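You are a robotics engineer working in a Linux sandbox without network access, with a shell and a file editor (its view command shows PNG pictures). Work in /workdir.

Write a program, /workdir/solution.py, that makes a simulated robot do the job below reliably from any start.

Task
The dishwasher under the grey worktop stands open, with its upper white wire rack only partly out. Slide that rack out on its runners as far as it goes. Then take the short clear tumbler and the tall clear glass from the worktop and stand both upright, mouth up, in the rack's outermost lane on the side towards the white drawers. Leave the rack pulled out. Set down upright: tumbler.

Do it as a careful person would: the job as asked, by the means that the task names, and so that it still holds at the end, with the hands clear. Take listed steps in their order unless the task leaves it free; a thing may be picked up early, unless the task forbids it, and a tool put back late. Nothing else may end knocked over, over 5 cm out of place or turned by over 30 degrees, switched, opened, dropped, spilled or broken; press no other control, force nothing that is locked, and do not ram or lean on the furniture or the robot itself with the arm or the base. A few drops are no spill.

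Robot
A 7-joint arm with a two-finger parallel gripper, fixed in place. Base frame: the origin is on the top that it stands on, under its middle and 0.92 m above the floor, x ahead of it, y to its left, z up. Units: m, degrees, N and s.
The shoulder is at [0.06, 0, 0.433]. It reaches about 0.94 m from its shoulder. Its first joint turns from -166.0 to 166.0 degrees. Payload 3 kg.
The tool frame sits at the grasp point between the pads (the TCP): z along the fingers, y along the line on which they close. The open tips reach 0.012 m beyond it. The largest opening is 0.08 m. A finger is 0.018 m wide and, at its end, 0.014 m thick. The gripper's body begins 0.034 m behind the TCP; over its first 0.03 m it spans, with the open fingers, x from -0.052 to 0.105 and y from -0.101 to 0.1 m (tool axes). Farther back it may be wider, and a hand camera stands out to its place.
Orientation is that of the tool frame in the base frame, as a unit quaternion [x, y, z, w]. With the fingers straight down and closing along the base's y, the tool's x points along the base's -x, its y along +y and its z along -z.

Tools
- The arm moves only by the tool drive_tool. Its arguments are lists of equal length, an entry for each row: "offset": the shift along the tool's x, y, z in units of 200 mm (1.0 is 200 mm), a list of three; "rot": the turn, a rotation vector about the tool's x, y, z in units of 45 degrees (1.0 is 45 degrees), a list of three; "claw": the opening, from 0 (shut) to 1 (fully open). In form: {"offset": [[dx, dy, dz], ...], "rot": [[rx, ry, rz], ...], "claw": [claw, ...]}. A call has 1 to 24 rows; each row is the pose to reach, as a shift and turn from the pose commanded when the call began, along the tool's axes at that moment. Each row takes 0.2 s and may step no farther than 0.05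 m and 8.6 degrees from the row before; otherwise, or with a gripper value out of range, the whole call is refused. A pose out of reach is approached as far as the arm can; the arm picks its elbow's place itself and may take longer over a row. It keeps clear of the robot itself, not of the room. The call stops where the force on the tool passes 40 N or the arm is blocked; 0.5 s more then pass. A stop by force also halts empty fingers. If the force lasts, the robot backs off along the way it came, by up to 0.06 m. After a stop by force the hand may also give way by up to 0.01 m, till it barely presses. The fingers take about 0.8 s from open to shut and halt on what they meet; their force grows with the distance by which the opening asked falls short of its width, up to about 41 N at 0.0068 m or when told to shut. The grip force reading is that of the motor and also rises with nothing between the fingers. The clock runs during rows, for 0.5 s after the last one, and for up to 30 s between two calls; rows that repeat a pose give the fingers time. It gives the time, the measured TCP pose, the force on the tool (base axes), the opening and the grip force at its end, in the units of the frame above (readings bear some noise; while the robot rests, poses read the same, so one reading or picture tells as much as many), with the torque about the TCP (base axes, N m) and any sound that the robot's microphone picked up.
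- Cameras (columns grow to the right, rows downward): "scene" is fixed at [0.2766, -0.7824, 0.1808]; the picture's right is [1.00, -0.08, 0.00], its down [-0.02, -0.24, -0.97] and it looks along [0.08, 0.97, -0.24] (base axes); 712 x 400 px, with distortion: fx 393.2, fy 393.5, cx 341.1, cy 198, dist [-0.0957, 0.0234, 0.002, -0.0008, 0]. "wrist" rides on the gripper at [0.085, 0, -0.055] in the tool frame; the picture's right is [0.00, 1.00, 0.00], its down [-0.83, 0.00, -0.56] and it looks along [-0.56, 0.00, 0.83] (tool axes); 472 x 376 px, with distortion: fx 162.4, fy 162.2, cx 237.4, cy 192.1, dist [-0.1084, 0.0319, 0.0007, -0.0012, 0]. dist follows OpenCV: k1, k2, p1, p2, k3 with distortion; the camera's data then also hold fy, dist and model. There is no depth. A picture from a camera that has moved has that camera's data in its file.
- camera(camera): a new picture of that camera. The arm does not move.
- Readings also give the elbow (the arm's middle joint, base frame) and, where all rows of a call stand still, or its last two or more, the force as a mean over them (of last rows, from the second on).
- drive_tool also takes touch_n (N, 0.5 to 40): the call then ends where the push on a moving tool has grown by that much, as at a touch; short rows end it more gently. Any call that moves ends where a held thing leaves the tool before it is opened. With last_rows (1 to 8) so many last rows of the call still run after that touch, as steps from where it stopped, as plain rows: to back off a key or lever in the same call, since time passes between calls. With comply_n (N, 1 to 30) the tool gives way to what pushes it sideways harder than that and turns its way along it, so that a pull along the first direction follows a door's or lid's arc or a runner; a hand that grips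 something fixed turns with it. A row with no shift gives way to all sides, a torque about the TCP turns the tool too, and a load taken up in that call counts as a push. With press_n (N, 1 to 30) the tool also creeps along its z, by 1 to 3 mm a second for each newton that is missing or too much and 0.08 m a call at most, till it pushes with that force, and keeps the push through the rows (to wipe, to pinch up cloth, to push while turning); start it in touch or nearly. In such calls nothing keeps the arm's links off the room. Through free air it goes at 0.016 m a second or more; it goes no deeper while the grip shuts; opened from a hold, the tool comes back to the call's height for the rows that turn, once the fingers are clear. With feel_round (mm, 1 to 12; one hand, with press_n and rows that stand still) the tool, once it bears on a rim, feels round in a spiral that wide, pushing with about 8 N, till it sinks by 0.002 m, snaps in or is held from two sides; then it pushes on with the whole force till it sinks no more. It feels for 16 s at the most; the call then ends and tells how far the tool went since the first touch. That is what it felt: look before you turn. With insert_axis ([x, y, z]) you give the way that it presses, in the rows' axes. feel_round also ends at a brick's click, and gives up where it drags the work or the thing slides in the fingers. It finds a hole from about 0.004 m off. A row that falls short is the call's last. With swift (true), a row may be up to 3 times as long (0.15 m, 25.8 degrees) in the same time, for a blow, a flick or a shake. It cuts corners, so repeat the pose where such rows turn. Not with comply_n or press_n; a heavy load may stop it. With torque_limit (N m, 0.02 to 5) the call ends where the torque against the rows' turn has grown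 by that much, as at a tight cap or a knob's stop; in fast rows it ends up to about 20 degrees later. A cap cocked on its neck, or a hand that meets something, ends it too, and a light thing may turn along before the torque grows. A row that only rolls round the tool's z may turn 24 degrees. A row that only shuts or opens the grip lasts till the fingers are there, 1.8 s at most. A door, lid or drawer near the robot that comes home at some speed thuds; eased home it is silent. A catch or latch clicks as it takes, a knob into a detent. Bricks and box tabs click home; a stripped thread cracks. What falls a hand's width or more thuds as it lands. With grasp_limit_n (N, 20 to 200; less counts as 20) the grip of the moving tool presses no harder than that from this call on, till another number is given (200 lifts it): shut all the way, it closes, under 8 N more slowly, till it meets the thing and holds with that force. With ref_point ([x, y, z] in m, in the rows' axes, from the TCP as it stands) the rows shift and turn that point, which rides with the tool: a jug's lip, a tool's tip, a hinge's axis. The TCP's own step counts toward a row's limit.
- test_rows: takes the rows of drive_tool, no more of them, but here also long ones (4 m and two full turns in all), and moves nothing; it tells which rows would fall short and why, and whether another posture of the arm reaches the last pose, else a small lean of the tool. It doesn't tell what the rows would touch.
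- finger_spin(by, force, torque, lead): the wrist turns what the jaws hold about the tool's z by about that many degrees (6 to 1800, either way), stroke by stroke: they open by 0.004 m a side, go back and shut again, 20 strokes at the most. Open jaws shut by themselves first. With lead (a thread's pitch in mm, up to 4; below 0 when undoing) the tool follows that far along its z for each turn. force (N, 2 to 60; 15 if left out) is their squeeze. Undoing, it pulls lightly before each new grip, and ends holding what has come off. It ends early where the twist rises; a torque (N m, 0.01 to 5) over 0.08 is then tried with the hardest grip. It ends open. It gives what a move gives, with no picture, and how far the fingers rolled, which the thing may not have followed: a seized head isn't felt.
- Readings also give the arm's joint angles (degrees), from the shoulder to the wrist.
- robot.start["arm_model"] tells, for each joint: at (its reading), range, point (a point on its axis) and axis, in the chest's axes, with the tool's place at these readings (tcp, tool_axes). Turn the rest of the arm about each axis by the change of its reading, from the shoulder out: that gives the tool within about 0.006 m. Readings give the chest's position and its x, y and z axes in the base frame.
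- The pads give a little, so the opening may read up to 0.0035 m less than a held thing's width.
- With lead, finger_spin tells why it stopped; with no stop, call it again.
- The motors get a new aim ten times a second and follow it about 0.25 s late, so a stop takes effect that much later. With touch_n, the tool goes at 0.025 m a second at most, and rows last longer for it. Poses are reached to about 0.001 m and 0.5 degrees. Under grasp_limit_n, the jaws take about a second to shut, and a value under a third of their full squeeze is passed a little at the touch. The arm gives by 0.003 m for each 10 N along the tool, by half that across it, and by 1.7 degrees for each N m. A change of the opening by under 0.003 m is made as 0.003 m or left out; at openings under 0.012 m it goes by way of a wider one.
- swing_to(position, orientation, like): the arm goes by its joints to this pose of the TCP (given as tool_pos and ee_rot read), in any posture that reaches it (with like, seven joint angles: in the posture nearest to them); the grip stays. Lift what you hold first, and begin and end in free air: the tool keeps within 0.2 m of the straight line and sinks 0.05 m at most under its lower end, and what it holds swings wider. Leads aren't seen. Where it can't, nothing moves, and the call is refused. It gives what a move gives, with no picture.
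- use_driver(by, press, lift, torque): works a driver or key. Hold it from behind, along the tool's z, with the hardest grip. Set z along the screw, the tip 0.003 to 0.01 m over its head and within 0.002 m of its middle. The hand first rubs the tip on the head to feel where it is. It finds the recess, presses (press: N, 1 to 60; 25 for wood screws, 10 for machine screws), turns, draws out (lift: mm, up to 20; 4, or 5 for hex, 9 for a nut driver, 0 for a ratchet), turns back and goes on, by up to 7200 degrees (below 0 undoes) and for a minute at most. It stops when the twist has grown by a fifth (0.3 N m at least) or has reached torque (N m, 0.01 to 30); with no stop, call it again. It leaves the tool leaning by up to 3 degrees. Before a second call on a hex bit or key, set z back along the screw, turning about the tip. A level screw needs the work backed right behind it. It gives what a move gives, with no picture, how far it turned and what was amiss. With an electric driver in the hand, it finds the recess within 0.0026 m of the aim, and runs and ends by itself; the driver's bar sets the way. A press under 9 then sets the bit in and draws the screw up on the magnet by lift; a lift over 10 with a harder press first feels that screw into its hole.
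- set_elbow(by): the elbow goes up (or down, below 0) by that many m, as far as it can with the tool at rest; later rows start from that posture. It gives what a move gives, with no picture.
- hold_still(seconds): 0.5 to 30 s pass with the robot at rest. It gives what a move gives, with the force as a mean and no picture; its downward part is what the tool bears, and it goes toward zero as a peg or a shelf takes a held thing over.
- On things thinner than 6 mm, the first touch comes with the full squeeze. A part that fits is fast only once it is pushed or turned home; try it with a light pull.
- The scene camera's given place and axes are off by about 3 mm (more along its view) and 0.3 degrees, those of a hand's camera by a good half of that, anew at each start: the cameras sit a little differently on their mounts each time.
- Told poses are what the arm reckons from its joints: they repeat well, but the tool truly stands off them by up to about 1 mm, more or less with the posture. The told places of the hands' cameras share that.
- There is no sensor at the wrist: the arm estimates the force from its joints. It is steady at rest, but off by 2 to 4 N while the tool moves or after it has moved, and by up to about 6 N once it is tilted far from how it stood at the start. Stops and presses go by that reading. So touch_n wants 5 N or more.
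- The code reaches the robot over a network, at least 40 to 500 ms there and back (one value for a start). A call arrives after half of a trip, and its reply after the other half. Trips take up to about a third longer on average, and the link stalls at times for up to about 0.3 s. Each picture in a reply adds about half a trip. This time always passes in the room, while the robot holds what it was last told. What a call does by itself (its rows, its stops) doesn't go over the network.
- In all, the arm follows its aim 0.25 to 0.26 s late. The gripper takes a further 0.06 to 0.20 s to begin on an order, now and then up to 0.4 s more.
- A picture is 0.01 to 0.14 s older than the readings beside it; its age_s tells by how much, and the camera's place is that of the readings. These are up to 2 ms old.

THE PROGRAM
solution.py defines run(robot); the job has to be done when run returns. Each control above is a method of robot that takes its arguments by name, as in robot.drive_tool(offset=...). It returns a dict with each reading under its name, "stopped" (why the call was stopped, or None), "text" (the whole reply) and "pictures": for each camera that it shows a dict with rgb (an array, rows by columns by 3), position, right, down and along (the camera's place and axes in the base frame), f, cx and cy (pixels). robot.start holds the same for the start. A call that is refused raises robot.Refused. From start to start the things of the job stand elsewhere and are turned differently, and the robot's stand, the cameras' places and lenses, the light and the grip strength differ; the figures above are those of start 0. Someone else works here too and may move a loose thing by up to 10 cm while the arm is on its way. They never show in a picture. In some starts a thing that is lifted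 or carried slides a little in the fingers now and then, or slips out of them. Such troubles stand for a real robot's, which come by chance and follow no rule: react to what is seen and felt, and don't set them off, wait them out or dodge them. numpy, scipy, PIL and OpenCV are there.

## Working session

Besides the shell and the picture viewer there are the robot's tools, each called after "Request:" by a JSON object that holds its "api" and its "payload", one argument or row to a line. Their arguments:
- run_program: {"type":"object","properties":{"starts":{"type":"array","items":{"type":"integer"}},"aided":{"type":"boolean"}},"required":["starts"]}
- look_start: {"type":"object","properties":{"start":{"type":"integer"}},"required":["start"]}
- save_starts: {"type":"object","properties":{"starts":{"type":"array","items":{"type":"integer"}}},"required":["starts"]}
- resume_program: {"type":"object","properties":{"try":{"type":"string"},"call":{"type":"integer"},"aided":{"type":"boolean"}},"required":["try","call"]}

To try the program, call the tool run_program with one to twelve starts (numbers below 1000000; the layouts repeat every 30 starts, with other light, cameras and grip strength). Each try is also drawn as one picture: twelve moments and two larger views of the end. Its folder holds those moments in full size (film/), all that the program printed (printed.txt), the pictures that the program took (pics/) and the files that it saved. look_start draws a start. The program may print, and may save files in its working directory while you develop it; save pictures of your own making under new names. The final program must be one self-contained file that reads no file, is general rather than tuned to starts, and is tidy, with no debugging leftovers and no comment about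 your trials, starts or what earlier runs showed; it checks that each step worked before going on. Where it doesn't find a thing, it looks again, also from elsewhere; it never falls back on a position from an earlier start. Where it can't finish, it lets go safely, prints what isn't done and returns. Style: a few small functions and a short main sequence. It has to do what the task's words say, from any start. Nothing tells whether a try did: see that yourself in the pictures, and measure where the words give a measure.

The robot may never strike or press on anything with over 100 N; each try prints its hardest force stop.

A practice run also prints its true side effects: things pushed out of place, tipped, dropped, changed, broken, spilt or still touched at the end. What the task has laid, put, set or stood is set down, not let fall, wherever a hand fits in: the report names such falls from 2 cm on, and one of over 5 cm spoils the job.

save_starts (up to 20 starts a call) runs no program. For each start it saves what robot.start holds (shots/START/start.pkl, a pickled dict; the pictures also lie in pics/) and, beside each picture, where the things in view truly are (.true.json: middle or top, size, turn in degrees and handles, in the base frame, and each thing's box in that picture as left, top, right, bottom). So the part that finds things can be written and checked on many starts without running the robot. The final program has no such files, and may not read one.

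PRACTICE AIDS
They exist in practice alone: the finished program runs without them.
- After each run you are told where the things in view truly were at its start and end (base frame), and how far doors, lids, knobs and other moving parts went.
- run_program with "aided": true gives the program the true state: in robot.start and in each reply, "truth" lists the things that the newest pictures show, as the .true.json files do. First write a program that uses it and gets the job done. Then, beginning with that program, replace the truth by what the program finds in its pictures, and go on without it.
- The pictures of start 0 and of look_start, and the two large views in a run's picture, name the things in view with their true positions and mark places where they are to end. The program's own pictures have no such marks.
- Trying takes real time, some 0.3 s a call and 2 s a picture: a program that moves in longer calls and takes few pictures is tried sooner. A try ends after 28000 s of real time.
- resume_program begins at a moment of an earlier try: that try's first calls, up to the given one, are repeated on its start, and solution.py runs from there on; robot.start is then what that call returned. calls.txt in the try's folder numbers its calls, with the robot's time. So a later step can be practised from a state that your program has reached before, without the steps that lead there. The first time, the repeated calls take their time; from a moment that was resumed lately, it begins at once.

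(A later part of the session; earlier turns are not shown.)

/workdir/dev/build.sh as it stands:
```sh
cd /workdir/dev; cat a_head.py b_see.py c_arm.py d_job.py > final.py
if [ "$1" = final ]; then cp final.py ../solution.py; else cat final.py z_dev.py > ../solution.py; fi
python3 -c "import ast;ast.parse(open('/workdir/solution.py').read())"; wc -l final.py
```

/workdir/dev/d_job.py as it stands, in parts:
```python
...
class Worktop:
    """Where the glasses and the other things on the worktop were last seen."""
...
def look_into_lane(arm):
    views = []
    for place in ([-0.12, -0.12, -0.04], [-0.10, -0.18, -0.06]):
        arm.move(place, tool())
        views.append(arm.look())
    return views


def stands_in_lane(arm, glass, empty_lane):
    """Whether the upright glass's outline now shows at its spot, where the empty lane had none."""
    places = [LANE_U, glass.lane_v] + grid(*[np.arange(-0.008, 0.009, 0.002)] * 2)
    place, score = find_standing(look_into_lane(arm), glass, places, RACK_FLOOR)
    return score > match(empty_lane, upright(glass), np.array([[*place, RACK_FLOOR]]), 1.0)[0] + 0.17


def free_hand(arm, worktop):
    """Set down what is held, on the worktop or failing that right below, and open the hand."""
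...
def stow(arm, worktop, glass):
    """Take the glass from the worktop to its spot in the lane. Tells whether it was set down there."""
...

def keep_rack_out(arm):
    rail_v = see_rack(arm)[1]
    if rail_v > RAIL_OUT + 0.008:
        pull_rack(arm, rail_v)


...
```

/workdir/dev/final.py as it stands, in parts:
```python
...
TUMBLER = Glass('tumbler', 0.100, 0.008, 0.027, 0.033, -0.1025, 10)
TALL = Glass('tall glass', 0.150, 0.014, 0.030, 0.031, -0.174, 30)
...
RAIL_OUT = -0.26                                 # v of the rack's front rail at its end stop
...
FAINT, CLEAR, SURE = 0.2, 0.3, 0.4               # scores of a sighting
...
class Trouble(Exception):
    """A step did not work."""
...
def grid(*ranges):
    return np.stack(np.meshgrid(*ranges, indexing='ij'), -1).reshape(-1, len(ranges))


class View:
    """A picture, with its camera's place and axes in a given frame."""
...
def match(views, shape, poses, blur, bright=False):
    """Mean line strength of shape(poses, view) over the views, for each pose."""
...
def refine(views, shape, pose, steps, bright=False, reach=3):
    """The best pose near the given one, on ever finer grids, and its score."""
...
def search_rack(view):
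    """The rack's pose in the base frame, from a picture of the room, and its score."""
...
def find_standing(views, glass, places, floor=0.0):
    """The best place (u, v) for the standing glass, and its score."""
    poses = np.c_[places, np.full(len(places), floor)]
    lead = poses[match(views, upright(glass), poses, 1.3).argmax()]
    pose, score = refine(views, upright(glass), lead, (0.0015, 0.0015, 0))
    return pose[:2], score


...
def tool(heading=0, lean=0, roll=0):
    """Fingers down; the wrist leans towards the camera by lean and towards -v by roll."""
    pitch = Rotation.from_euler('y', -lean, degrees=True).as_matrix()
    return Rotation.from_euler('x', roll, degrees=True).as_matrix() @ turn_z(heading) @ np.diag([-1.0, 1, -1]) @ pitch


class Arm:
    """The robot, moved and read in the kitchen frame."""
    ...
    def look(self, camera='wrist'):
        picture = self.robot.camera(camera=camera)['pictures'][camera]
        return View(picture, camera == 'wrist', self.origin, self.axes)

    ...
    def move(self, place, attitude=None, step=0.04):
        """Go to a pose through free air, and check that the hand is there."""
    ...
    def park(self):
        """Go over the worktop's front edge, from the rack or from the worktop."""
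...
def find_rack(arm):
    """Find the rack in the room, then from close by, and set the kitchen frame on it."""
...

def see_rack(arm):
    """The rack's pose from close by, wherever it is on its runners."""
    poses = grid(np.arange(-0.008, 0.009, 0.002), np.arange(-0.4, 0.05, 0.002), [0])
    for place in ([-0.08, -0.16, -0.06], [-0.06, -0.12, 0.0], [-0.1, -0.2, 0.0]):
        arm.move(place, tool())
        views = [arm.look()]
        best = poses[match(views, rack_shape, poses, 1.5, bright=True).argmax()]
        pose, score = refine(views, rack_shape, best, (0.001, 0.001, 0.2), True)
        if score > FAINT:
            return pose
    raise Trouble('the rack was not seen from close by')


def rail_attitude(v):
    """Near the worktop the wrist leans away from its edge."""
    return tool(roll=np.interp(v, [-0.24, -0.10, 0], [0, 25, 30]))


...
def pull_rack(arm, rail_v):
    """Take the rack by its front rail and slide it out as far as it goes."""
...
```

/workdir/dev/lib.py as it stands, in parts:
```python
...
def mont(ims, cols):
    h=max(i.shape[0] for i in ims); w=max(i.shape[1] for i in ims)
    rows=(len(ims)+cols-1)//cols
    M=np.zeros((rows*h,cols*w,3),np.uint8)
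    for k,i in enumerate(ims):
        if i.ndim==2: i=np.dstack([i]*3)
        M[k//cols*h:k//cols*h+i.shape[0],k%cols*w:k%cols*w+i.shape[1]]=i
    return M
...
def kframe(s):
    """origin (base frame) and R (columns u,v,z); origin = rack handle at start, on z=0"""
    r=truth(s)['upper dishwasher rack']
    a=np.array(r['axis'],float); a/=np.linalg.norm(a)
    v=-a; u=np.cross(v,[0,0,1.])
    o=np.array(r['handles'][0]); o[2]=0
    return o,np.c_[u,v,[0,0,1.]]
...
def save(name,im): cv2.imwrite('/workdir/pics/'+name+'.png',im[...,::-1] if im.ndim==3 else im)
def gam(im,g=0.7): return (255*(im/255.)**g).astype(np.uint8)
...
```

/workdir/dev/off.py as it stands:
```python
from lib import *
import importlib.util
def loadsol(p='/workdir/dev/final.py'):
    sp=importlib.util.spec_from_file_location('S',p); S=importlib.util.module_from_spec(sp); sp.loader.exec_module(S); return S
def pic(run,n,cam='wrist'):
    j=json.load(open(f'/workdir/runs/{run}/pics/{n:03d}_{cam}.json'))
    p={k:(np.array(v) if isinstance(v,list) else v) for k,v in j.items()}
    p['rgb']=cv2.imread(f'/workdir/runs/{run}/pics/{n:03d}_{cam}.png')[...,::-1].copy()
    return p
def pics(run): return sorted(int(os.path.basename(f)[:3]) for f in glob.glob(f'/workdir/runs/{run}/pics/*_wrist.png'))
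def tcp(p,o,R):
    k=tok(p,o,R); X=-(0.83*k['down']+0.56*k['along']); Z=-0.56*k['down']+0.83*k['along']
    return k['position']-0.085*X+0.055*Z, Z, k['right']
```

```bash
cd /workdir/dev; python3 - <<'EOF'
p='d_job.py'; s=open(p).read()
old=s[s.index('def see_rack(arm):'):s.index('def rail_attitude')]
new='''def see_rack(arm):
    """The rack's pose from close by. Its floor wires repeat inwards, so the outermost good fit is its front."""
    poses = grid(np.arange(-0.008, 0.009, 0.002), np.arange(-0.4, 0.05, 0.002), [0])
    for place in ([-0.08, -0.16, -0.06], [-0.06, -0.12, 0.0], [-0.1, -0.2, 0.0]):
        arm.move(place, tool())
        views = [arm.look()]
        scores = match(views, rack_shape, poses, 1.5, bright=True)
        outermost = poses[scores >= 0.75 * scores.max(), 1].min(initial=0.05)
        lead = poses[np.where(poses[:, 1] < outermost + 0.05, scores, -1).argmax()]
        pose, score = refine(views, rack_shape, lead, (0.001, 0.001, 0.2), True)
        if score > FAINT:
            return pose
    raise Trouble('the rack was not seen from close by')


'''
s=s.replace(old,new)
s=s[:s.index('def keep_rack_out(arm):')]+'''def do_job(arm, worktop, done):
    """The steps in their order; each is added to done once it is seen to have worked."""
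    find_rack(arm)
    pull_rack(arm, 0.0)
    done.add('rack')
    empty_lane = look_into_lane(arm)
    for glass in (TUMBLER, TALL):
        if not stow(arm, worktop, glass):
            continue
        if stands_in_lane(arm, glass, empty_lane):
            done.add(glass)
        rail_v = see_rack(arm)[1]
        if rail_v > RAIL_OUT + 0.008:
            done.remove('rack')
            pull_rack(arm, rail_v)
            done.add('rack')
    arm.park()


def run(robot):
    arm, worktop, done = Arm(robot), Worktop(), set()
    try:
        do_job(arm, worktop, done)
    except (Trouble, robot.Refused) as trouble:
        print(f'Stopped: {trouble}.')
        if arm.hold:
            with suppress(Trouble, robot.Refused):
                free_hand(arm, worktop)
    if 'rack' not in done:
        print('Not done: the rack is not seen at its end stop.')
    for glass in (TUMBLER, TALL):
        if glass not in done:
            print(f'Not done: the {glass.name} is not seen standing in the lane.')
    if len(done) == 3:
        print('Done.')
'''
open(p,'w').write(s)
EOF
sh build.sh final; python3 - <<'EOF'
from off import *
S=loadsol()
run='024_start113'; o,R=kframe(113)
T=(np.array([0.327, 0.298,0])-o)@R; print(T)
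ims=[]
for n in pics(run):
    if not 50<n<135: continue
    p=pic(run,n); V=S.View(p,True,o,R); t,Z,Y=tcp(p,o,R)
    pl=T[:2]+S.grid(*[np.arange(-0.012,0.013,0.004)]*2)
    pose,sc=S.find_standing([V],S.TUMBLER,pl)
    pl=T[:2]+S.grid(*[np.arange(-0.13,0.13,0.004)]*2); pl=pl[(pl[:,1]>0.11)&(pl[:,0]<0.335)]
    pose2,sc2=S.find_standing([V],S.TUMBLER,pl)
    print(n,t.round(2),'near',(pose-T[:2]).round(3),round(sc,2),'any',(pose2-T[:2]).round(3),round(sc2,2))
    if t[2]<0.26 and abs(t[2]-0.23)>0.005:
        im=gam(p['rgb']).copy(); cv2.putText(im,str(n),(5,370),0,0.6,(255,0,0),2); ims.append(im)
save('f113',mont(ims[:6],3))
EOF
```

```text
864 final.py
[0.0983 0.1817 0.    ]
52 [0.06 0.22 0.32] near [-0.005  0.002] 0.43 any [-0.005  0.002] 0.43
55 [0.06 0.48 0.32] near [0.001 0.007] 0.42 any [0.001 0.006] 0.42
57 [0.21 0.52 0.32] near [ 0.002 -0.013] 0.44 any [0.004 0.003] 0.43
60 [0.21 0.22 0.32] near [0.004 0.001] 0.55 any [0.004 0.001] 0.55
62 [0.1  0.18 0.25] near [-0.002  0.   ] 0.48 any [-0.002  0.   ] 0.48
67 [0.1  0.18 0.14] near [-0.009 -0.008] 0.06 any [-0.061  0.004] 0.29
75 [0.09 0.19 0.32] near [-0.015  0.002] 0.13 any [-0.084  0.01 ] 0.4
77 [0.09 0.45 0.32] near [-0.005 -0.019] 0.14 any [-0.083  0.014] 0.39
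79 [0.24 0.49 0.32] near [ 0.008 -0.004] 0.21 any [ 0.075 -0.004] 0.23
82 [0.24 0.19 0.32] near [ 0.003 -0.014] 0.14 any [-0.08   0.007] 0.23
85 [0.26 0.35 0.23] near [ 0.004 -0.011] 0.17 any [ 0.086 -0.07 ] 0.32
87 [0.26 0.33 0.23] near [0.013 0.006] 0.15 any [ 0.087 -0.071] 0.23
89 [0.26 0.48 0.23] near [ 0.009 -0.006] 0.04 any [ 0.126 -0.019] 0.23
92 [0.09 0.58 0.23] near [0.005 0.012] 0.1 any [ 0.076 -0.028] 0.26
94 [-0.    0.58  0.23] near [-0.017 -0.009] 0.18 any [-0.081  0.007] 0.39
96 [0.15 0.58 0.23] near [0.013 0.007] 0.07 any [0.071 0.04 ] 0.21
99 [0.02 0.13 0.23] near [ 0.002 -0.011] 0.06 any [-0.084  0.006] 0.53
101 [0.02 0.11 0.23] near [-0.   -0.01] 0.07 any [-0.083  0.006] 0.54
103 [0.05 0.13 0.23] near [ 0.011 -0.015] 0.06 any [-0.083  0.006] 0.52
105 [0.26 0.18 0.23] near [ 0.013 -0.014] 0.1 any [ 0.013 -0.042] 0.19
108 [0.26 0.23 0.23] near [ 0.012 -0.016] 0.15 any [0.02  0.044] 0.17
110 [0.26 0.08 0.23] near [ 0.004 -0.01 ] 0.08 any [ 0.01  -0.061] 0.34
112 [0.08 0.19 0.23] near [-0.002 -0.017] 0.13 any [-0.082  0.009] 0.44
115 [0.02 0.13 0.23] near [-0.    -0.003] 0.03 any [-0.083  0.007] 0.51
117 [0.05 0.15 0.23] near [ 0.009 -0.003] 0.05 any [-0.083  0.007] 0.45
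120 [0.05 0.16 0.25] near [0.017 0.013] 0.03 any [-0.085  0.004] 0.43
125 [0.01 0.19 0.14] near [ 0.    -0.005] 0.14 any [-0.085  0.007] 0.51
131 [0.01 0.19 0.11] near [-0.005  0.005] 0.12 any [-0.077  0.005] 0.28
133 [0.03 0.03 0.11] near [-0.013  0.011] 0.05 any [0.068 0.127] 0.31Traceback (most recent call last):
  File "<stdin>", line 2, in <module>
ValueError: substring not found
```

View /workdir/pics/f113.png

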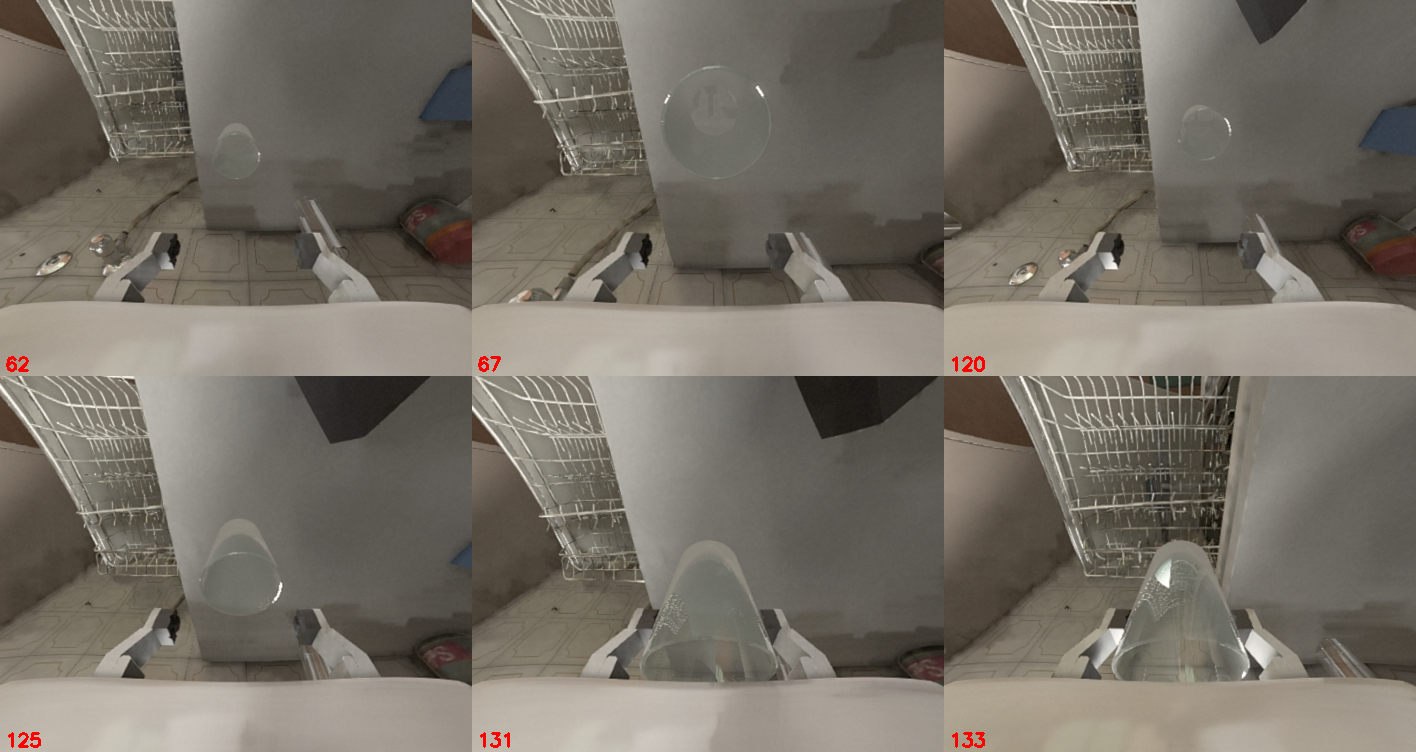

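```bash
cd /workdir/dev; grep -ln "def see_rack" *.py; python3 - <<'EOF'
p='c_arm.py'; s=open(p).read()
old=s[s.index('def see_rack(arm):'):s.index('def rail_attitude')]
new='''def see_rack(arm):
    """The rack's pose from close by. Its floor wires repeat inwards, so the outermost good fit is its front."""
    poses = grid(np.arange(-0.008, 0.009, 0.002), np.arange(-0.4, 0.05, 0.002), [0])
    for place in ([-0.08, -0.16, -0.06], [-0.06, -0.12, 0.0], [-0.1, -0.2, 0.0]):
        arm.move(place, tool())
        views = [arm.look()]
        scores = match(views, rack_shape, poses, 1.5, bright=True)
        outermost = poses[scores >= 0.75 * scores.max(), 1].min(initial=0.05)
        lead = poses[np.where(poses[:, 1] < outermost + 0.05, scores, -1).argmax()]
        pose, score = refine(views, rack_shape, lead, (0.001, 0.001, 0.2), True)
        if score > FAINT:
            return pose
    raise Trouble('the rack was not seen from close by')


'''
open(p,'w').write(s.replace(old,new))
p='d_job.py'; s=open(p).read()
s=s[:s.index('def keep_rack_out(arm):')]+'''def do_job(arm, worktop, done):
    """The steps in their order; each is added to done once it is seen to have worked."""
    find_rack(arm)
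    pull_rack(arm, 0.0)
    done.add('rack')
    empty_lane = look_into_lane(arm)
    for glass in (TUMBLER, TALL):
        if not stow(arm, worktop, glass):
            continue
        if stands_in_lane(arm, glass, empty_lane):
            done.add(glass)
        rail_v = see_rack(arm)[1]
        if rail_v > RAIL_OUT + 0.008:
            done.remove('rack')
            pull_rack(arm, rail_v)
            done.add('rack')
    arm.park()


def run(robot):
    arm, worktop, done = Arm(robot), Worktop(), set()
    try:
        do_job(arm, worktop, done)
    except (Trouble, robot.Refused) as trouble:
        print(f'Stopped: {trouble}.')
        if arm.hold:
            with suppress(Trouble, robot.Refused):
                free_hand(arm, worktop)
    if 'rack' not in done:
        print('Not done: the rack is not seen at its end stop.')
    for glass in (TUMBLER, TALL):
        if glass not in done:
            print(f'Not done: the {glass.name} is not seen standing in the lane.')
    if len(done) == 3:
        print('Done.')
'''
open(p,'w').write(s)
EOF
sh build.sh final; awk 'length>120' final.py; cat > rk3.py <<'EOF'
from off import *
S=loadsol()
class Fake:
    def move(s,*a): pass
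    def look(s): return s.v
E=[]
for d in sorted(glob.glob('/workdir/runs/02[234]_*')):
    run=os.path.basename(d); s=int(run.split('start')[1]); o,R=kframe(s); first=True
    for n in pics(run):
        p=pic(run,n); t,Z,Y=tcp(p,o,R)
        if np.linalg.norm(t-[-0.08,-0.16,-0.06])>0.012: continue
        tv=0 if first else -0.26; first=False
        a=Fake(); a.v=S.View(p,True,o,R); E.append(S.see_rack(a)[1]-tv)
print(len(E),np.percentile(E,[0,50,100]))
# the first find, from the scene camera, over all unaided tries
sc=[]
for d in sorted(glob.glob('/workdir/runs/02[234]_*')):
    run=os.path.basename(d); s=int(run.split('start')[1]); o,R=kframe(s)
    pose,score=S.search_rack(S.View(pic(run,2,'scene'),False))
    sc.append((score,np.linalg.norm(pose[:2]-o[:2])))
sc=np.array(sc); print(np.sort(sc[:,0]).round(2), sc[:,1].max())
EOF
python3 rk3.py
```

```text
c_arm.py
final.py
final_v1.py
final_v2.py
874 final.py
148 [-0.0066  0.0004  0.0039]Traceback (most recent call last):
  File "/workdir/dev/rk3.py", line 19, in <module>
    pose,score=S.search_rack(S.View(pic(run,2,'scene'),False))
                                    ~~~^^^^^^^^^^^^^^^
  File "/workdir/dev/off.py", line 6, in pic
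    j=json.load(open(f'/workdir/runs/{run}/pics/{n:03d}_{cam}.json'))
                ~~~~^^^^^^^^^^^^^^^^^^^^^^^^^^^^^^^^^^^^^^^^^^^^^^^^
FileNotFoundError: [Errno 2] No such file or directory: '/workdir/runs/022_start100/pics/002_scene.json'
```

```bash
cd /workdir/dev; python3 - <<'EOF'
from off import *
S=loadsol()
sc=[]
for d in sorted(glob.glob('/workdir/runs/02[234]_*')):
    run=os.path.basename(d); s=int(run.split('start')[1]); o,R=kframe(s)
    n=int(os.path.basename(sorted(glob.glob(d+'/pics/*_scene.png'))[-1])[:3])
    pose,score=S.search_rack(S.View(pic(run,n,'scene'),False))
    sc.append((score,np.linalg.norm(pose[:2]-o[:2])))
sc=np.array(sc); print(np.sort(sc[:,0]).round(2), sc[:,1].max())
EOF
cp final.py final_v3.py; cmp final.py ../solution.py && echo same
```

```text
[0.62 0.64 0.64 0.65 0.66 0.66 0.66 0.67 0.68 0.68 0.68 0.69 0.7  0.7  0.71 0.71 0.73 0.74 0.74 0.75 0.75 0.75 0.75 0.77 0.78 0.78 0.78 0.79 0.79 0.79 0.79 0.79 0.8  0.81 0.83 0.84] 0.01917211307642511
same
```

Request:
{"api": "run_program", "payload": {
  "starts": [143,148,131,133,135,138,139,140,141,181,164,145],
  "aided": false
}}

```text
start 143: the program ran to its end; ended at 561 s after 516 calls; force stops 0; side effects: own tumbler tipped; own tumbler was dropped, not set down; picture: runs/025_start143/film.png
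truly, at the start (base frame, m): upper dishwasher rack middle [0.222, 0.261, -0.32], slid to 0.18 (shut 0.0, open 0.44); plain tumbler middle [0.327, 0.298, 0.05], turned 84.0 degrees; upper rack glass lane top [0.086, 0.129, -0.346], turned 45.0 degrees; tall glass middle [0.324, 0.536, 0.075], turned 161.0 degrees
truly, at the end (base frame, m): upper dishwasher rack middle [0.405, 0.078, -0.32], slid to 0.4399 (shut 0.0, open 0.44); plain tumbler middle [0.44, 0.277, -0.316], turned 145.0 degrees; upper rack glass lane top [0.27, -0.055, -0.346], turned 45.0 degrees; tall glass middle [0.376, -0.155, -0.271], turned 161.0 degrees; dishwasher water valve middle [0.659, 0.23, 0.109], turned to 180.0 degrees (shut 0.0, open 180.0)
truly, parts that move: upper dishwasher rack slides from 0 (shut) to 440 (open) mm: 180 at the start, 180 to 440 on the way, 439.9 at the end; dishwasher water valve turns from 0 (shut) to 180 (open) degrees: 180 at the start, 180 to 180 on the way, 180 at the end; upper spray arm turns from 0 (shut) to 360 (open) degrees: 0 at the start, 0 to 0 on the way, 0 at the end; detergent flap turns from 0 (shut) to 100 (open) degrees: -0 at the start, -0 to -0 on the way, -0 at the end; dishwasher door turns from 0 (shut) to 88 (open) degrees: 49 at the start, 49 to 49 on the way, 49 at the end; bottle pull-out drawer slides from 0 (shut) to 420 (open) mm: 0 at the start, 0 to 0 on the way, 0 at the end
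Trying again: the tumbler slipped out of the fingers.
Trying again: the tumbler is no longer where it was seen.
Trying again: the hand cannot get at the tumbler.
Trying again: the tumbler is no longer where it was seen.
Trying again: the tumbler is no longer where it was seen.
Trying again: the tumbler is no longer where it was seen.
Trying again: the hand cannot get at the tumbler.
Trying again: the tumbler is no longer where it was seen.
Not done: the tumbler is not seen standing in the lane.

start 148: the program ran to its end; ended at 222 s after 126 calls; force stops 0; side effects: none; picture: runs/025_start148/film.png
truly, at the start (base frame, m): upper dishwasher rack middle [0.442, 0.028, -0.32], slid to 0.18 (shut 0.0, open 0.44); plain tumbler middle [0.705, 0.096, 0.05], turned 40.0 degrees; upper rack glass lane top [0.252, 0.03, -0.346], turned 0.0 degrees; tall glass middle [0.47, 0.31, 0.075], turned -116.0 degrees; dishwasher water valve middle [0.728, -0.303, 0.109], turned to 180.0 degrees (shut 0.0, open 180.0)
truly, at the end (base frame, m): upper dishwasher rack middle [0.442, -0.232, -0.32], slid to 0.44 (shut 0.0, open 0.44); plain tumbler middle [0.254, -0.3, -0.296], turned 40.0 degrees; upper rack glass lane top [0.252, -0.23, -0.346], turned 0.0 degrees; tall glass middle [0.254, -0.374, -0.271], turned -115.0 degrees; dishwasher water valve middle [0.728, -0.303, 0.109], turned to 180.0 degrees (shut 0.0, open 180.0)
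truly, parts that move: upper dishwasher rack slides from 0 (shut) to 440 (open) mm: 180 at the start, 179.9 to 440 on the way, 440 at the end; dishwasher water valve turns from 0 (shut) to 180 (open) degrees: 180 at the start, 180 to 180 on the way, 180 at the end; upper spray arm turns from 0 (shut) to 360 (open) degrees: 0 at the start, 0 to 0 on the way, -0 at the end; detergent flap turns from 0 (shut) to 100 (open) degrees: -0 at the start, -0 to -0 on the way, -0 at the end; dishwasher door turns from 0 (shut) to 88 (open) degrees: 49 at the start, 49 to 49 on the way, 49 at the end; bottle pull-out drawer slides from 0 (shut) to 420 (open) mm: 0 at the start, 0 to 0 on the way, 0 at the end
Done.

start 131: the program ran to its end; ended at 243 s after 167 calls; force stops 0; side effects: none; picture: runs/025_start131/film.png
truly, at the start (base frame, m): upper dishwasher rack middle [0.342, 0.028, -0.32], slid to 0.18 (shut 0.0, open 0.44); plain tumbler middle [0.558, 0.241, 0.05], turned 44.0 degrees; upper rack glass lane top [0.152, 0.03, -0.346], turned 0.0 degrees; tall glass middle [0.327, 0.21, 0.075], turned -161.0 degrees; dishwasher water valve middle [0.628, -0.303, 0.109], turned to 180.0 degrees (shut 0.0, open 180.0)
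truly, at the end (base frame, m): upper dishwasher rack middle [0.342, -0.232, -0.32], slid to 0.44 (shut 0.0, open 0.44); plain tumbler middle [0.154, -0.301, -0.296], turned 44.0 degrees; upper rack glass lane top [0.152, -0.23, -0.346], turned 0.0 degrees; tall glass middle [0.157, -0.373, -0.271], turned -161.0 degrees; dishwasher water valve middle [0.628, -0.303, 0.109], turned to 180.0 degrees (shut 0.0, open 180.0)
truly, parts that move: upper dishwasher rack slides from 0 (shut) to 440 (open) mm: 180 at the start, 180 to 440 on the way, 440 at the end; dishwasher water valve turns from 0 (shut) to 180 (open) degrees: 180 at the start, 180 to 180 on the way, 180 at the end; upper spray arm turns from 0 (shut) to 360 (open) degrees: 0 at the start, 0 to 0 on the way, -0 at the end; detergent flap turns from 0 (shut) to 100 (open) degrees: -0 at the start, -0 to -0 on the way, -0 at the end; dishwasher door turns from 0 (shut) to 88 (open) degrees: 49 at the start, 49 to 49 on the way, 49 at the end; bottle pull-out drawer slides from 0 (shut) to 420 (open) mm: 0 at the start, 0 to 0 on the way, 0 at the end
Trying again: the arm cannot reach a pose that it needs.
Done.

start 133: the program ran to its end; ended at 182 s after 128 calls; force stops 0; side effects: none; picture: runs/025_start133/film.png
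truly, at the start (base frame, m): upper dishwasher rack middle [0.442, 0.028, -0.32], slid to 0.18 (shut 0.0, open 0.44); plain tumbler middle [0.49, 0.06, 0.05], turned -6.0 degrees; upper rack glass lane top [0.252, 0.03, -0.346], turned 0.0 degrees; tall glass middle [0.561, -0.043, 0.075], turned 84.0 degrees; dishwasher water valve middle [0.728, -0.303, 0.109], turned to 180.0 degrees (shut 0.0, open 180.0)
truly, at the end (base frame, m): upper dishwasher rack middle [0.442, -0.232, -0.32], slid to 0.44 (shut 0.0, open 0.44); plain tumbler middle [0.254, -0.304, -0.296], turned 9.0 degrees; upper rack glass lane top [0.252, -0.23, -0.346], turned 0.0 degrees; tall glass middle [0.256, -0.375, -0.271], turned 84.0 degrees; dishwasher water valve middle [0.728, -0.303, 0.109], turned to 180.0 degrees (shut 0.0, open 180.0)
truly, parts that move: upper dishwasher rack slides from 0 (shut) to 440 (open) mm: 180 at the start, 180 to 440 on the way, 440 at the end; dishwasher water valve turns from 0 (shut) to 180 (open) degrees: 180 at the start, 180 to 180 on the way, 180 at the end; upper spray arm turns from 0 (shut) to 360 (open) degrees: 0 at the start, 0 to 0 on the way, 0 at the end; detergent flap turns from 0 (shut) to 100 (open) degrees: -0 at the start, -0 to -0 on the way, -0 at the end; dishwasher door turns from 0 (shut) to 88 (open) degrees: 49 at the start, 49 to 49 on the way, 49 at the end; bottle pull-out drawer slides from 0 (shut) to 420 (open) mm: 0 at the start, 0 to 0 on the way, 0 at the end
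Done.

start 135: the program ran to its end; ended at 214 s after 131 calls; force stops 0; side effects: none; picture: runs/025_start135/film.png
truly, at the start (base frame, m): upper dishwasher rack middle [0.292, 0.332, -0.32], slid to 0.18 (shut 0.0, open 0.44); plain tumbler middle [0.345, 0.266, 0.05], turned -159.0 degrees; upper rack glass lane top [0.157, 0.199, -0.346], turned 45.0 degrees; tall glass middle [0.513, 0.451, 0.075], turned 131.0 degrees; blue slotted block middle [0.19, 0.605, 0.093], turned 48.0 degrees
truly, at the end (base frame, m): upper dishwasher rack middle [0.476, 0.148, -0.32], slid to 0.44 (shut 0.0, open 0.44); plain tumbler middle [0.395, -0.036, -0.296], turned -162.0 degrees; upper rack glass lane top [0.341, 0.015, -0.346], turned 45.0 degrees; tall glass middle [0.445, -0.086, -0.271], turned 132.0 degrees; dishwasher water valve middle [0.729, 0.301, 0.109], turned to 180.0 degrees (shut 0.0, open 180.0)
truly, parts that move: upper dishwasher rack slides from 0 (shut) to 440 (open) mm: 180 at the start, 180 to 440 on the way, 440 at the end; dishwasher water valve turns from 0 (shut) to 180 (open) degrees: 180 at the start, 180 to 180 on the way, 180 at the end; upper spray arm turns from 0 (shut) to 360 (open) degrees: 0 at the start, 0 to 0 on the way, 0 at the end; detergent flap turns from 0 (shut) to 100 (open) degrees: -0 at the start, -0 to -0 on the way, -0 at the end; dishwasher door turns from 0 (shut) to 88 (open) degrees: 49 at the start, 49 to 49 on the way, 49 at the end; bottle pull-out drawer slides from 0 (shut) to 420 (open) mm: 0 at the start, 0 to 0 on the way, 0 at the end
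Done.

start 138: the program ran to its end; ended at 191 s after 126 calls; force stops 0; side effects: none; picture: runs/025_start138/film.png
truly, at the start (base frame, m): upper dishwasher rack middle [0.292, 0.332, -0.32], slid to 0.18 (shut 0.0, open 0.44); plain tumbler middle [0.295, 0.689, 0.05], turned 180.0 degrees; upper rack glass lane top [0.157, 0.199, -0.346], turned 45.0 degrees; tall glass middle [0.148, 0.638, 0.075], turned -37.0 degrees; dishwasher water valve middle [0.729, 0.301, 0.109], turned to 180.0 degrees (shut 0.0, open 180.0)
truly, at the end (base frame, m): upper dishwasher rack middle [0.476, 0.148, -0.32], slid to 0.44 (shut 0.0, open 0.44); plain tumbler middle [0.394, -0.034, -0.296], turned -179.0 degrees; upper rack glass lane top [0.341, 0.016, -0.346], turned 45.0 degrees; tall glass middle [0.445, -0.083, -0.271], turned -6.0 degrees; dishwasher water valve middle [0.729, 0.301, 0.109], turned to 180.0 degrees (shut 0.0, open 180.0)
truly, parts that move: upper dishwasher rack slides from 0 (shut) to 440 (open) mm: 180 at the start, 179.9 to 440 on the way, 440 at the end; dishwasher water valve turns from 0 (shut) to 180 (open) degrees: 180 at the start, 180 to 180 on the way, 180 at the end; upper spray arm turns from 0 (shut) to 360 (open) degrees: 0 at the start, 0 to 0 on the way, -0 at the end; detergent flap turns from 0 (shut) to 100 (open) degrees: -0 at the start, -0 to -0 on the way, -0 at the end; dishwasher door turns from 0 (shut) to 88 (open) degrees: 49 at the start, 49 to 49 on the way, 49 at the end; bottle pull-out drawer slides from 0 (shut) to 420 (open) mm: 0 at the start, 0 to 0 on the way, 0 at the end
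Done.

start 139: the program ran to its end; ended at 239 s after 123 calls; force stops 0; side effects: none; picture: runs/025_start139/film.png
truly, at the start (base frame, m): upper dishwasher rack middle [0.442, 0.028, -0.32], slid to 0.18 (shut 0.0, open 0.44); plain tumbler middle [0.423, 0.066, 0.05], turned 92.0 degrees; upper rack glass lane top [0.252, 0.03, -0.346], turned 0.0 degrees; tall glass middle [0.668, 0.14, 0.075], turned -157.0 degrees; dishwasher water valve middle [0.728, -0.303, 0.109], turned to 180.0 degrees (shut 0.0, open 180.0)
truly, at the end (base frame, m): upper dishwasher rack middle [0.442, -0.232, -0.32], slid to 0.44 (shut 0.0, open 0.44); plain tumbler middle [0.253, -0.304, -0.296], turned 92.0 degrees; upper rack glass lane top [0.252, -0.23, -0.346], turned 0.0 degrees; tall glass middle [0.252, -0.377, -0.271], turned -157.0 degrees; dishwasher water valve middle [0.728, -0.303, 0.109], turned to 180.0 degrees (shut 0.0, open 180.0)
truly, parts that move: upper dishwasher rack slides from 0 (shut) to 440 (open) mm: 180 at the start, 180 to 440 on the way, 440 at the end; dishwasher water valve turns from 0 (shut) to 180 (open) degrees: 180 at the start, 180 to 180 on the way, 180 at the end; upper spray arm turns from 0 (shut) to 360 (open) degrees: 0 at the start, 0 to 0 on the way, -0 at the end; detergent flap turns from 0 (shut) to 100 (open) degrees: -0 at the start, -0 to -0 on the way, -0 at the end; dishwasher door turns from 0 (shut) to 88 (open) degrees: 49 at the start, 49 to 49 on the way, 49 at the end; bottle pull-out drawer slides from 0 (shut) to 420 (open) mm: 0 at the start, 0 to 0 on the way, 0 at the end
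Done.

start 140: the program ran to its end; ended at 334 s after 207 calls; force stops 0; side effects: none; picture: runs/025_start140/film.png
truly, at the start (base frame, m): upper dishwasher rack middle [0.292, 0.332, -0.32], slid to 0.18 (shut 0.0, open 0.44); plain tumbler middle [0.197, 0.388, 0.05], turned -48.0 degrees; upper rack glass lane top [0.157, 0.199, -0.346], turned 45.0 degrees; tall glass middle [0.156, 0.531, 0.075], turned 66.0 degrees; dishwasher water valve middle [0.729, 0.301, 0.109], turned to 180.0 degrees (shut 0.0, open 180.0); blue slotted block middle [0.051, 0.607, 0.093], turned 48.0 degrees; pink pot holder pad middle [0.305, 0.806, 0.375], its own corners [[0.216, 0.91, 0.376], [0.307, 0.801, 0.239], [0.405, 0.719, 0.373], [0.305, 0.808, 0.516]], 10% lying open
truly, at the end (base frame, m): upper dishwasher rack middle [0.476, 0.148, -0.32], slid to 0.44 (shut 0.0, open 0.44); plain tumbler middle [0.395, -0.035, -0.296], turned -48.0 degrees; upper rack glass lane top [0.341, 0.015, -0.346], turned 45.0 degrees; tall glass middle [0.447, -0.085, -0.271], turned 82.0 degrees; dishwasher water valve middle [0.729, 0.301, 0.109], turned to 180.0 degrees (shut 0.0, open 180.0)
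truly, parts that move: upper dishwasher rack slides from 0 (shut) to 440 (open) mm: 180 at the start, 180 to 440 on the way, 440 at the end; dishwasher water valve turns from 0 (shut) to 180 (open) degrees: 180 at the start, 180 to 180 on the way, 180 at the end; upper spray arm turns from 0 (shut) to 360 (open) degrees: 0 at the start, 0 to 0 on the way, -0 at the end; detergent flap turns from 0 (shut) to 100 (open) degrees: -0 at the start, -0 to -0 on the way, -0 at the end; dishwasher door turns from 0 (shut) to 88 (open) degrees: 49 at the start, 49 to 49 on the way, 49 at the end; bottle pull-out drawer slides from 0 (shut) to 420 (open) mm: 0 at the start, 0 to 0 on the way, 0 at the end
Trying again: the tall glass could not be gripped.
Trying again: the tall glass slipped out of the fingers.
Done.

start 141: the program ran to its end; ended at 254 s after 156 calls; force stops 0; side effects: none; picture: runs/025_start141/film.png
truly, at the start (base frame, m): upper dishwasher rack middle [0.292, 0.332, -0.32], slid to 0.18 (shut 0.0, open 0.44); plain tumbler middle [0.202, 0.618, 0.05], turned -179.0 degrees; upper rack glass lane top [0.157, 0.199, -0.346], turned 45.0 degrees; tall glass middle [0.255, 0.748, 0.075], turned 102.0 degrees; dishwasher water valve middle [0.729, 0.301, 0.109], turned to 180.0 degrees (shut 0.0, open 180.0)
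truly, at the end (base frame, m): upper dishwasher rack middle [0.476, 0.148, -0.32], slid to 0.44 (shut 0.0, open 0.44); plain tumbler middle [0.393, -0.034, -0.296], turned 150.0 degrees; upper rack glass lane top [0.341, 0.015, -0.346], turned 45.0 degrees; tall glass middle [0.446, -0.083, -0.271], turned 72.0 degrees; dishwasher water valve middle [0.729, 0.301, 0.109], turned to 180.0 degrees (shut 0.0, open 180.0)
truly, parts that move: upper dishwasher rack slides from 0 (shut) to 440 (open) mm: 180 at the start, 179.8 to 440 on the way, 440 at the end; dishwasher water valve turns from 0 (shut) to 180 (open) degrees: 180 at the start, 180 to 180 on the way, 180 at the end; upper spray arm turns from 0 (shut) to 360 (open) degrees: 0 at the start, 0 to 0 on the way, -0 at the end; detergent flap turns from 0 (shut) to 100 (open) degrees: -0 at the start, -0 to -0 on the way, -0 at the end; dishwasher door turns from 0 (shut) to 88 (open) degrees: 49 at the start, 49 to 49 on the way, 49 at the end; bottle pull-out drawer slides from 0 (shut) to 420 (open) mm: 0 at the start, 0 to 0 on the way, 0 at the end
Trying again: the tumbler slipped out of the fingers.
Done.

start 181: the program ran to its end; ended at 221 s after 122 calls; force stops 0; side effects: none; picture: runs/025_start181/film.png
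truly, at the start (base frame, m): upper dishwasher rack middle [0.442, 0.028, -0.32], slid to 0.18 (shut 0.0, open 0.44); plain tumbler middle [0.315, -0.048, 0.05], turned 152.0 degrees; upper rack glass lane top [0.252, 0.03, -0.346], turned 0.0 degrees; tall glass middle [0.64, 0.27, 0.075], turned -82.0 degrees; dishwasher water valve middle [0.728, -0.303, 0.109], turned to 180.0 degrees (shut 0.0, open 180.0)
truly, at the end (base frame, m): upper dishwasher rack middle [0.442, -0.232, -0.32], slid to 0.44 (shut 0.0, open 0.44); plain tumbler middle [0.254, -0.303, -0.296], turned 152.0 degrees; upper rack glass lane top [0.252, -0.23, -0.346], turned 0.0 degrees; tall glass middle [0.255, -0.375, -0.271], turned -81.0 degrees; dishwasher water valve middle [0.728, -0.303, 0.109], turned to 180.0 degrees (shut 0.0, open 180.0)
truly, parts that move: upper dishwasher rack slides from 0 (shut) to 440 (open) mm: 180 at the start, 180 to 440 on the way, 440 at the end; dishwasher water valve turns from 0 (shut) to 180 (open) degrees: 180 at the start, 180 to 180 on the way, 180 at the end; upper spray arm turns from 0 (shut) to 360 (open) degrees: 0 at the start, 0 to 0 on the way, -0 at the end; detergent flap turns from 0 (shut) to 100 (open) degrees: -0 at the start, -0 to -0 on the way, -0 at the end; dishwasher door turns from 0 (shut) to 88 (open) degrees: 49 at the start, 49 to 49 on the way, 49 at the end; bottle pull-out drawer slides from 0 (shut) to 420 (open) mm: 0 at the start, 0 to 0 on the way, 0 at the end
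Done.

start 164: the program ran to its end; ended at 201 s after 125 calls; force stops 0; side effects: none; picture: runs/025_start164/film.png
truly, at the start (base frame, m): upper dishwasher rack middle [0.342, 0.028, -0.32], slid to 0.18 (shut 0.0, open 0.44); plain tumbler middle [0.393, 0.007, 0.05], turned 19.0 degrees; tall glass middle [0.293, 0.273, 0.075], turned 71.0 degrees; dishwasher water valve middle [0.628, -0.303, 0.109], turned to 180.0 degrees (shut 0.0, open 180.0)
truly, at the end (base frame, m): upper dishwasher rack middle [0.342, -0.232, -0.32], slid to 0.44 (shut 0.0, open 0.44); plain tumbler middle [0.155, -0.304, -0.296], turned 20.0 degrees; upper rack glass lane top [0.152, -0.23, -0.346], turned 0.0 degrees; tall glass middle [0.157, -0.375, -0.271], turned 71.0 degrees; dishwasher water valve middle [0.628, -0.303, 0.109], turned to 180.0 degrees (shut 0.0, open 180.0)
truly, parts that move: upper dishwasher rack slides from 0 (shut) to 440 (open) mm: 180 at the start, 180 to 440 on the way, 440 at the end; dishwasher water valve turns from 0 (shut) to 180 (open) degrees: 180 at the start, 180 to 180 on the way, 180 at the end; upper spray arm turns from 0 (shut) to 360 (open) degrees: 0 at the start, 0 to 0 on the way, -0 at the end; detergent flap turns from 0 (shut) to 100 (open) degrees: -0 at the start, -0 to -0 on the way, -0 at the end; dishwasher door turns from 0 (shut) to 88 (open) degrees: 49 at the start, 49 to 49 on the way, 49 at the end; bottle pull-out drawer slides from 0 (shut) to 420 (open) mm: 0 at the start, 0 to 0 on the way, 0 at the end
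Done.

start 145: the program ran to its end; ended at 219 s after 125 calls; force stops 0; side effects: none; picture: runs/025_start145/film.png
truly, at the start (base frame, m): upper dishwasher rack middle [0.222, 0.261, -0.32], slid to 0.18 (shut 0.0, open 0.44); plain tumbler middle [0.359, 0.286, 0.05], turned -116.0 degrees; tall glass middle [0.349, 0.46, 0.075], turned -6.0 degrees; dishwasher water valve middle [0.659, 0.23, 0.109], turned to 180.0 degrees (shut 0.0, open 180.0)
truly, at the end (base frame, m): upper dishwasher rack middle [0.405, 0.077, -0.32], slid to 0.44 (shut 0.0, open 0.44); plain tumbler middle [0.325, -0.106, -0.296], turned -116.0 degrees; upper rack glass lane top [0.27, -0.055, -0.346], turned 45.0 degrees; tall glass middle [0.376, -0.157, -0.271], turned -7.0 degrees; dishwasher water valve middle [0.659, 0.23, 0.109], turned to 180.0 degrees (shut 0.0, open 180.0)
truly, parts that move: upper dishwasher rack slides from 0 (shut) to 440 (open) mm: 180 at the start, 180 to 440 on the way, 440 at the end; dishwasher water valve turns from 0 (shut) to 180 (open) degrees: 180 at the start, 180 to 180 on the way, 180 at the end; upper spray arm turns from 0 (shut) to 360 (open) degrees: 0 at the start, 0 to 0 on the way, 0 at the end; detergent flap turns from 0 (shut) to 100 (open) degrees: -0 at the start, -0 to -0 on the way, -0 at the end; dishwasher door turns from 0 (shut) to 88 (open) degrees: 49 at the start, 49 to 49 on the way, 49 at the end; bottle pull-out drawer slides from 0 (shut) to 420 (open) mm: 0 at the start, 0 to 0 on the way, 0 at the end
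Done.
```

```bash
cd /workdir/dev; python3 - <<'EOF'
from off import *
S=loadsol()
def show(run,a,b):
    s=int(run.split('start')[1]); o,R=kframe(s)
    for n in pics(run):
        if a<=n<=b:
            p=pic(run,n); t,Z,Y=tcp(p,o,R); print(' ',n,t.round(3),Z.round(1)[:2],Y.round(1)[:2],end=';')
    print()
o,R=kframe(143); print('end',(np.array([0.44,0.277,-0.316])-o)@R)
show('025_start143',58,90)
show('025_start140',110,200)
show('025_start131',58,115)
ims=[]
for n in [n for n in pics('025_start143') if 64<n<90][:6]:
    im=gam(pic('025_start143',n)['rgb']).copy(); cv2.putText(im,str(n),(5,370),0,0.6,(255,0,0),2); ims.append(im)
save('f143',mont(ims,3))
EOF
cd ..; sed -n 48,68p runs/025_start143/calls.txt | awk '{printf "%s:%s(%s) ", $1, substr($4,1,3), $2}'; echo; sed -n 84,160p runs/025_start140/calls.txt | awk '{printf "%s:%s(%s) ", $1, substr($4,1,3), $2}'
```

```text
end [ 0.1633  0.087  -0.316 ]
  58 [0.204 0.217 0.318] [0. 0.] [0. 1.];  61 [0.1   0.179 0.249] [ 0. -0.] [0. 1.];  65 [0.099 0.18  0.139] [0. 0.] [-0.  1.];  71 [0.101 0.18  0.114] [-0.  0.] [-0.  1.];  79 [0.083 0.189 0.32 ] [-0.3 -0. ] [0. 1.];  81 [0.084 0.449 0.321] [-0.3  0. ] [0. 1.];  83 [0.235 0.489 0.32 ] [0. 0.] [-0.  1.];  86 [0.233 0.187 0.319] [0. 0.] [-0.  1.];  88 [0.256 0.35  0.228] [-0. -0.] [0. 1.];  90 [0.255 0.377 0.23 ] [ 0. -0.] [0. 1.];
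  117 [0.039 0.47  0.194] [0.  0.2] [-1.   0.3];  123 [0.043 0.461 0.25 ] [ 0. -0.] [0.5 0.9];  127 [0.038 0.468 0.25 ] [0.  0.2] [-1.   0.3];  130 [0.042 0.459 0.25 ] [0.  0.2] [-1.   0.3];  137 [0.041 0.458 0.189] [ 0. -0.] [0.5 0.9];  143 [0.039 0.469 0.25 ] [0. 0.] [-1.  0.];  148 [0.042 0.459 0.25 ] [ 0. -0.] [0.5 0.9];  152 [0.037 0.469 0.249] [0.  0.2] [-1.   0.3];  154 [0.041 0.459 0.25 ] [0.  0.2] [-1.   0.3];  162 [0.041 0.461 0.189] [ 0. -0.] [0.5 0.9];  168 [0.076 0.189 0.32 ] [-0.3  0. ] [-0.  1.];  170 [0.076 0.452 0.319] [-0.3 -0. ] [-0.  1.];  172 [0.228 0.492 0.32 ] [0. 0.] [-0.  1.];  174 [0.226 0.192 0.321] [ 0. -0.] [0. 1.];  177 [0.069 0.437 0.25 ] [ 0. -0.] [0. 1.];  182 [0.039 0.464 0.194] [-0.1  0.1] [0.5 0.9];  188 [0.041 0.469 0.168] [-0.1  0.1] [0.5 0.9];  194 [0.047 0.221 0.319] [-0.3  0. ] [0. 1.];  197 [0.046 0.482 0.32 ] [-0.3  0. ] [-0.  1.];  199 [0.196 0.522 0.32 ] [0. 0.] [0. 1.];
  58 [0.201 0.224 0.32 ] [0. 0.] [0. 1.];  61 [0.213 0.445 0.25 ] [0. 0.] [-0.  1.];  65 [0.213 0.445 0.14 ] [0. 0.] [-0.  1.];  71 [0.212 0.444 0.114] [-0.  0.] [-0.  1.];  74 [0.183 0.284 0.116] [0. 0.] [-0.  1.];  76 [ 0.162 -0.058  0.114] [-0.  0.] [-0.  1.];  102 [-0.117 -0.117 -0.04 ] [ 0. -0.] [0. 1.];  104 [-0.098 -0.177 -0.061] [0. 0.] [0. 1.];  107 [-0.078 -0.157 -0.061] [ 0. -0.] [-0.  1.];  113 [-0.016  0.412  0.251] [-0.  0.] [0. 1.];
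48:cam(61.8) 49:dri(65.2) 50:cam(65.2) 51:tes(65.4) 52:dri(66.2) 53:dri(67.2) 54:cam(67.3) 55:dri(68.1) 56:dri(70.9) 57:dri(73.0) 58:dri(74.2) 59:cam(74.2) 60:dri(76.7) 61:dri(79.3) 62:dri(80.6) 63:dri(81.6) 64:dri(83.1) 65:cam(83.2) 66:dri(85.2) 67:cam(85.2) 68:dri(86.6) 
84:dri(139.7) 85:dri(141.9) 86:dri(142.9) 87:dri(146.1) 88:cam(146.3) 89:tes(146.8) 90:dri(148.0) 91:swi(151.8) 92:dri(152.9) 93:dri(154.1) 94:dri(155.2) 95:cam(155.4) 96:dri(157.0) 97:dri(158.1) 98:swi(161.8) 99:dri(162.9) 100:cam(163.2) 101:dri(164.6) 102:swi(168.2) 103:dri(169.4) 104:cam(169.6) 105:dri(170.8) 106:cam(171.1) 107:tes(171.6) 108:dri(172.7) 109:swi(176.4) 110:dri(177.5) 111:dri(178.7) 112:dri(179.7) 113:cam(179.9) 114:dri(181.3) 115:dri(182.4) 116:swi(186.2) 117:dri(187.4) 118:cam(187.6) 119:dri(189.0) 120:swi(192.8) 121:dri(193.9) 122:cam(194.2) 123:dri(195.6) 124:swi(199.2) 125:dri(200.3) 126:cam(200.6) 127:dri(201.7) 128:cam(202.0) 129:tes(202.5) 130:dri(203.6) 131:swi(207.3) 132:dri(208.4) 133:dri(209.6) 134:dri(210.6) 135:cam(210.8) 136:dri(213.0) 137:dri(214.1) 138:dri(218.0) 139:dri(220.5) 140:cam(220.8) 141:dri(223.1) 142:cam(223.3) 143:dri(225.8) 144:cam(226.1) 145:dri(228.7) 146:cam(228.9) 147:dri(232.5) 148:cam(232.8) 149:tes(233.2) 150:dri(235.0) 151:dri(236.1) 152:dri(237.1) 153:cam(237.3) 154:dri(238.5) 155:dri(241.4) 156:dri(243.8) 157:dri(245.3) 158:cam(245.6) 159:dri(247.5) 160:dri(250.1) 
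```

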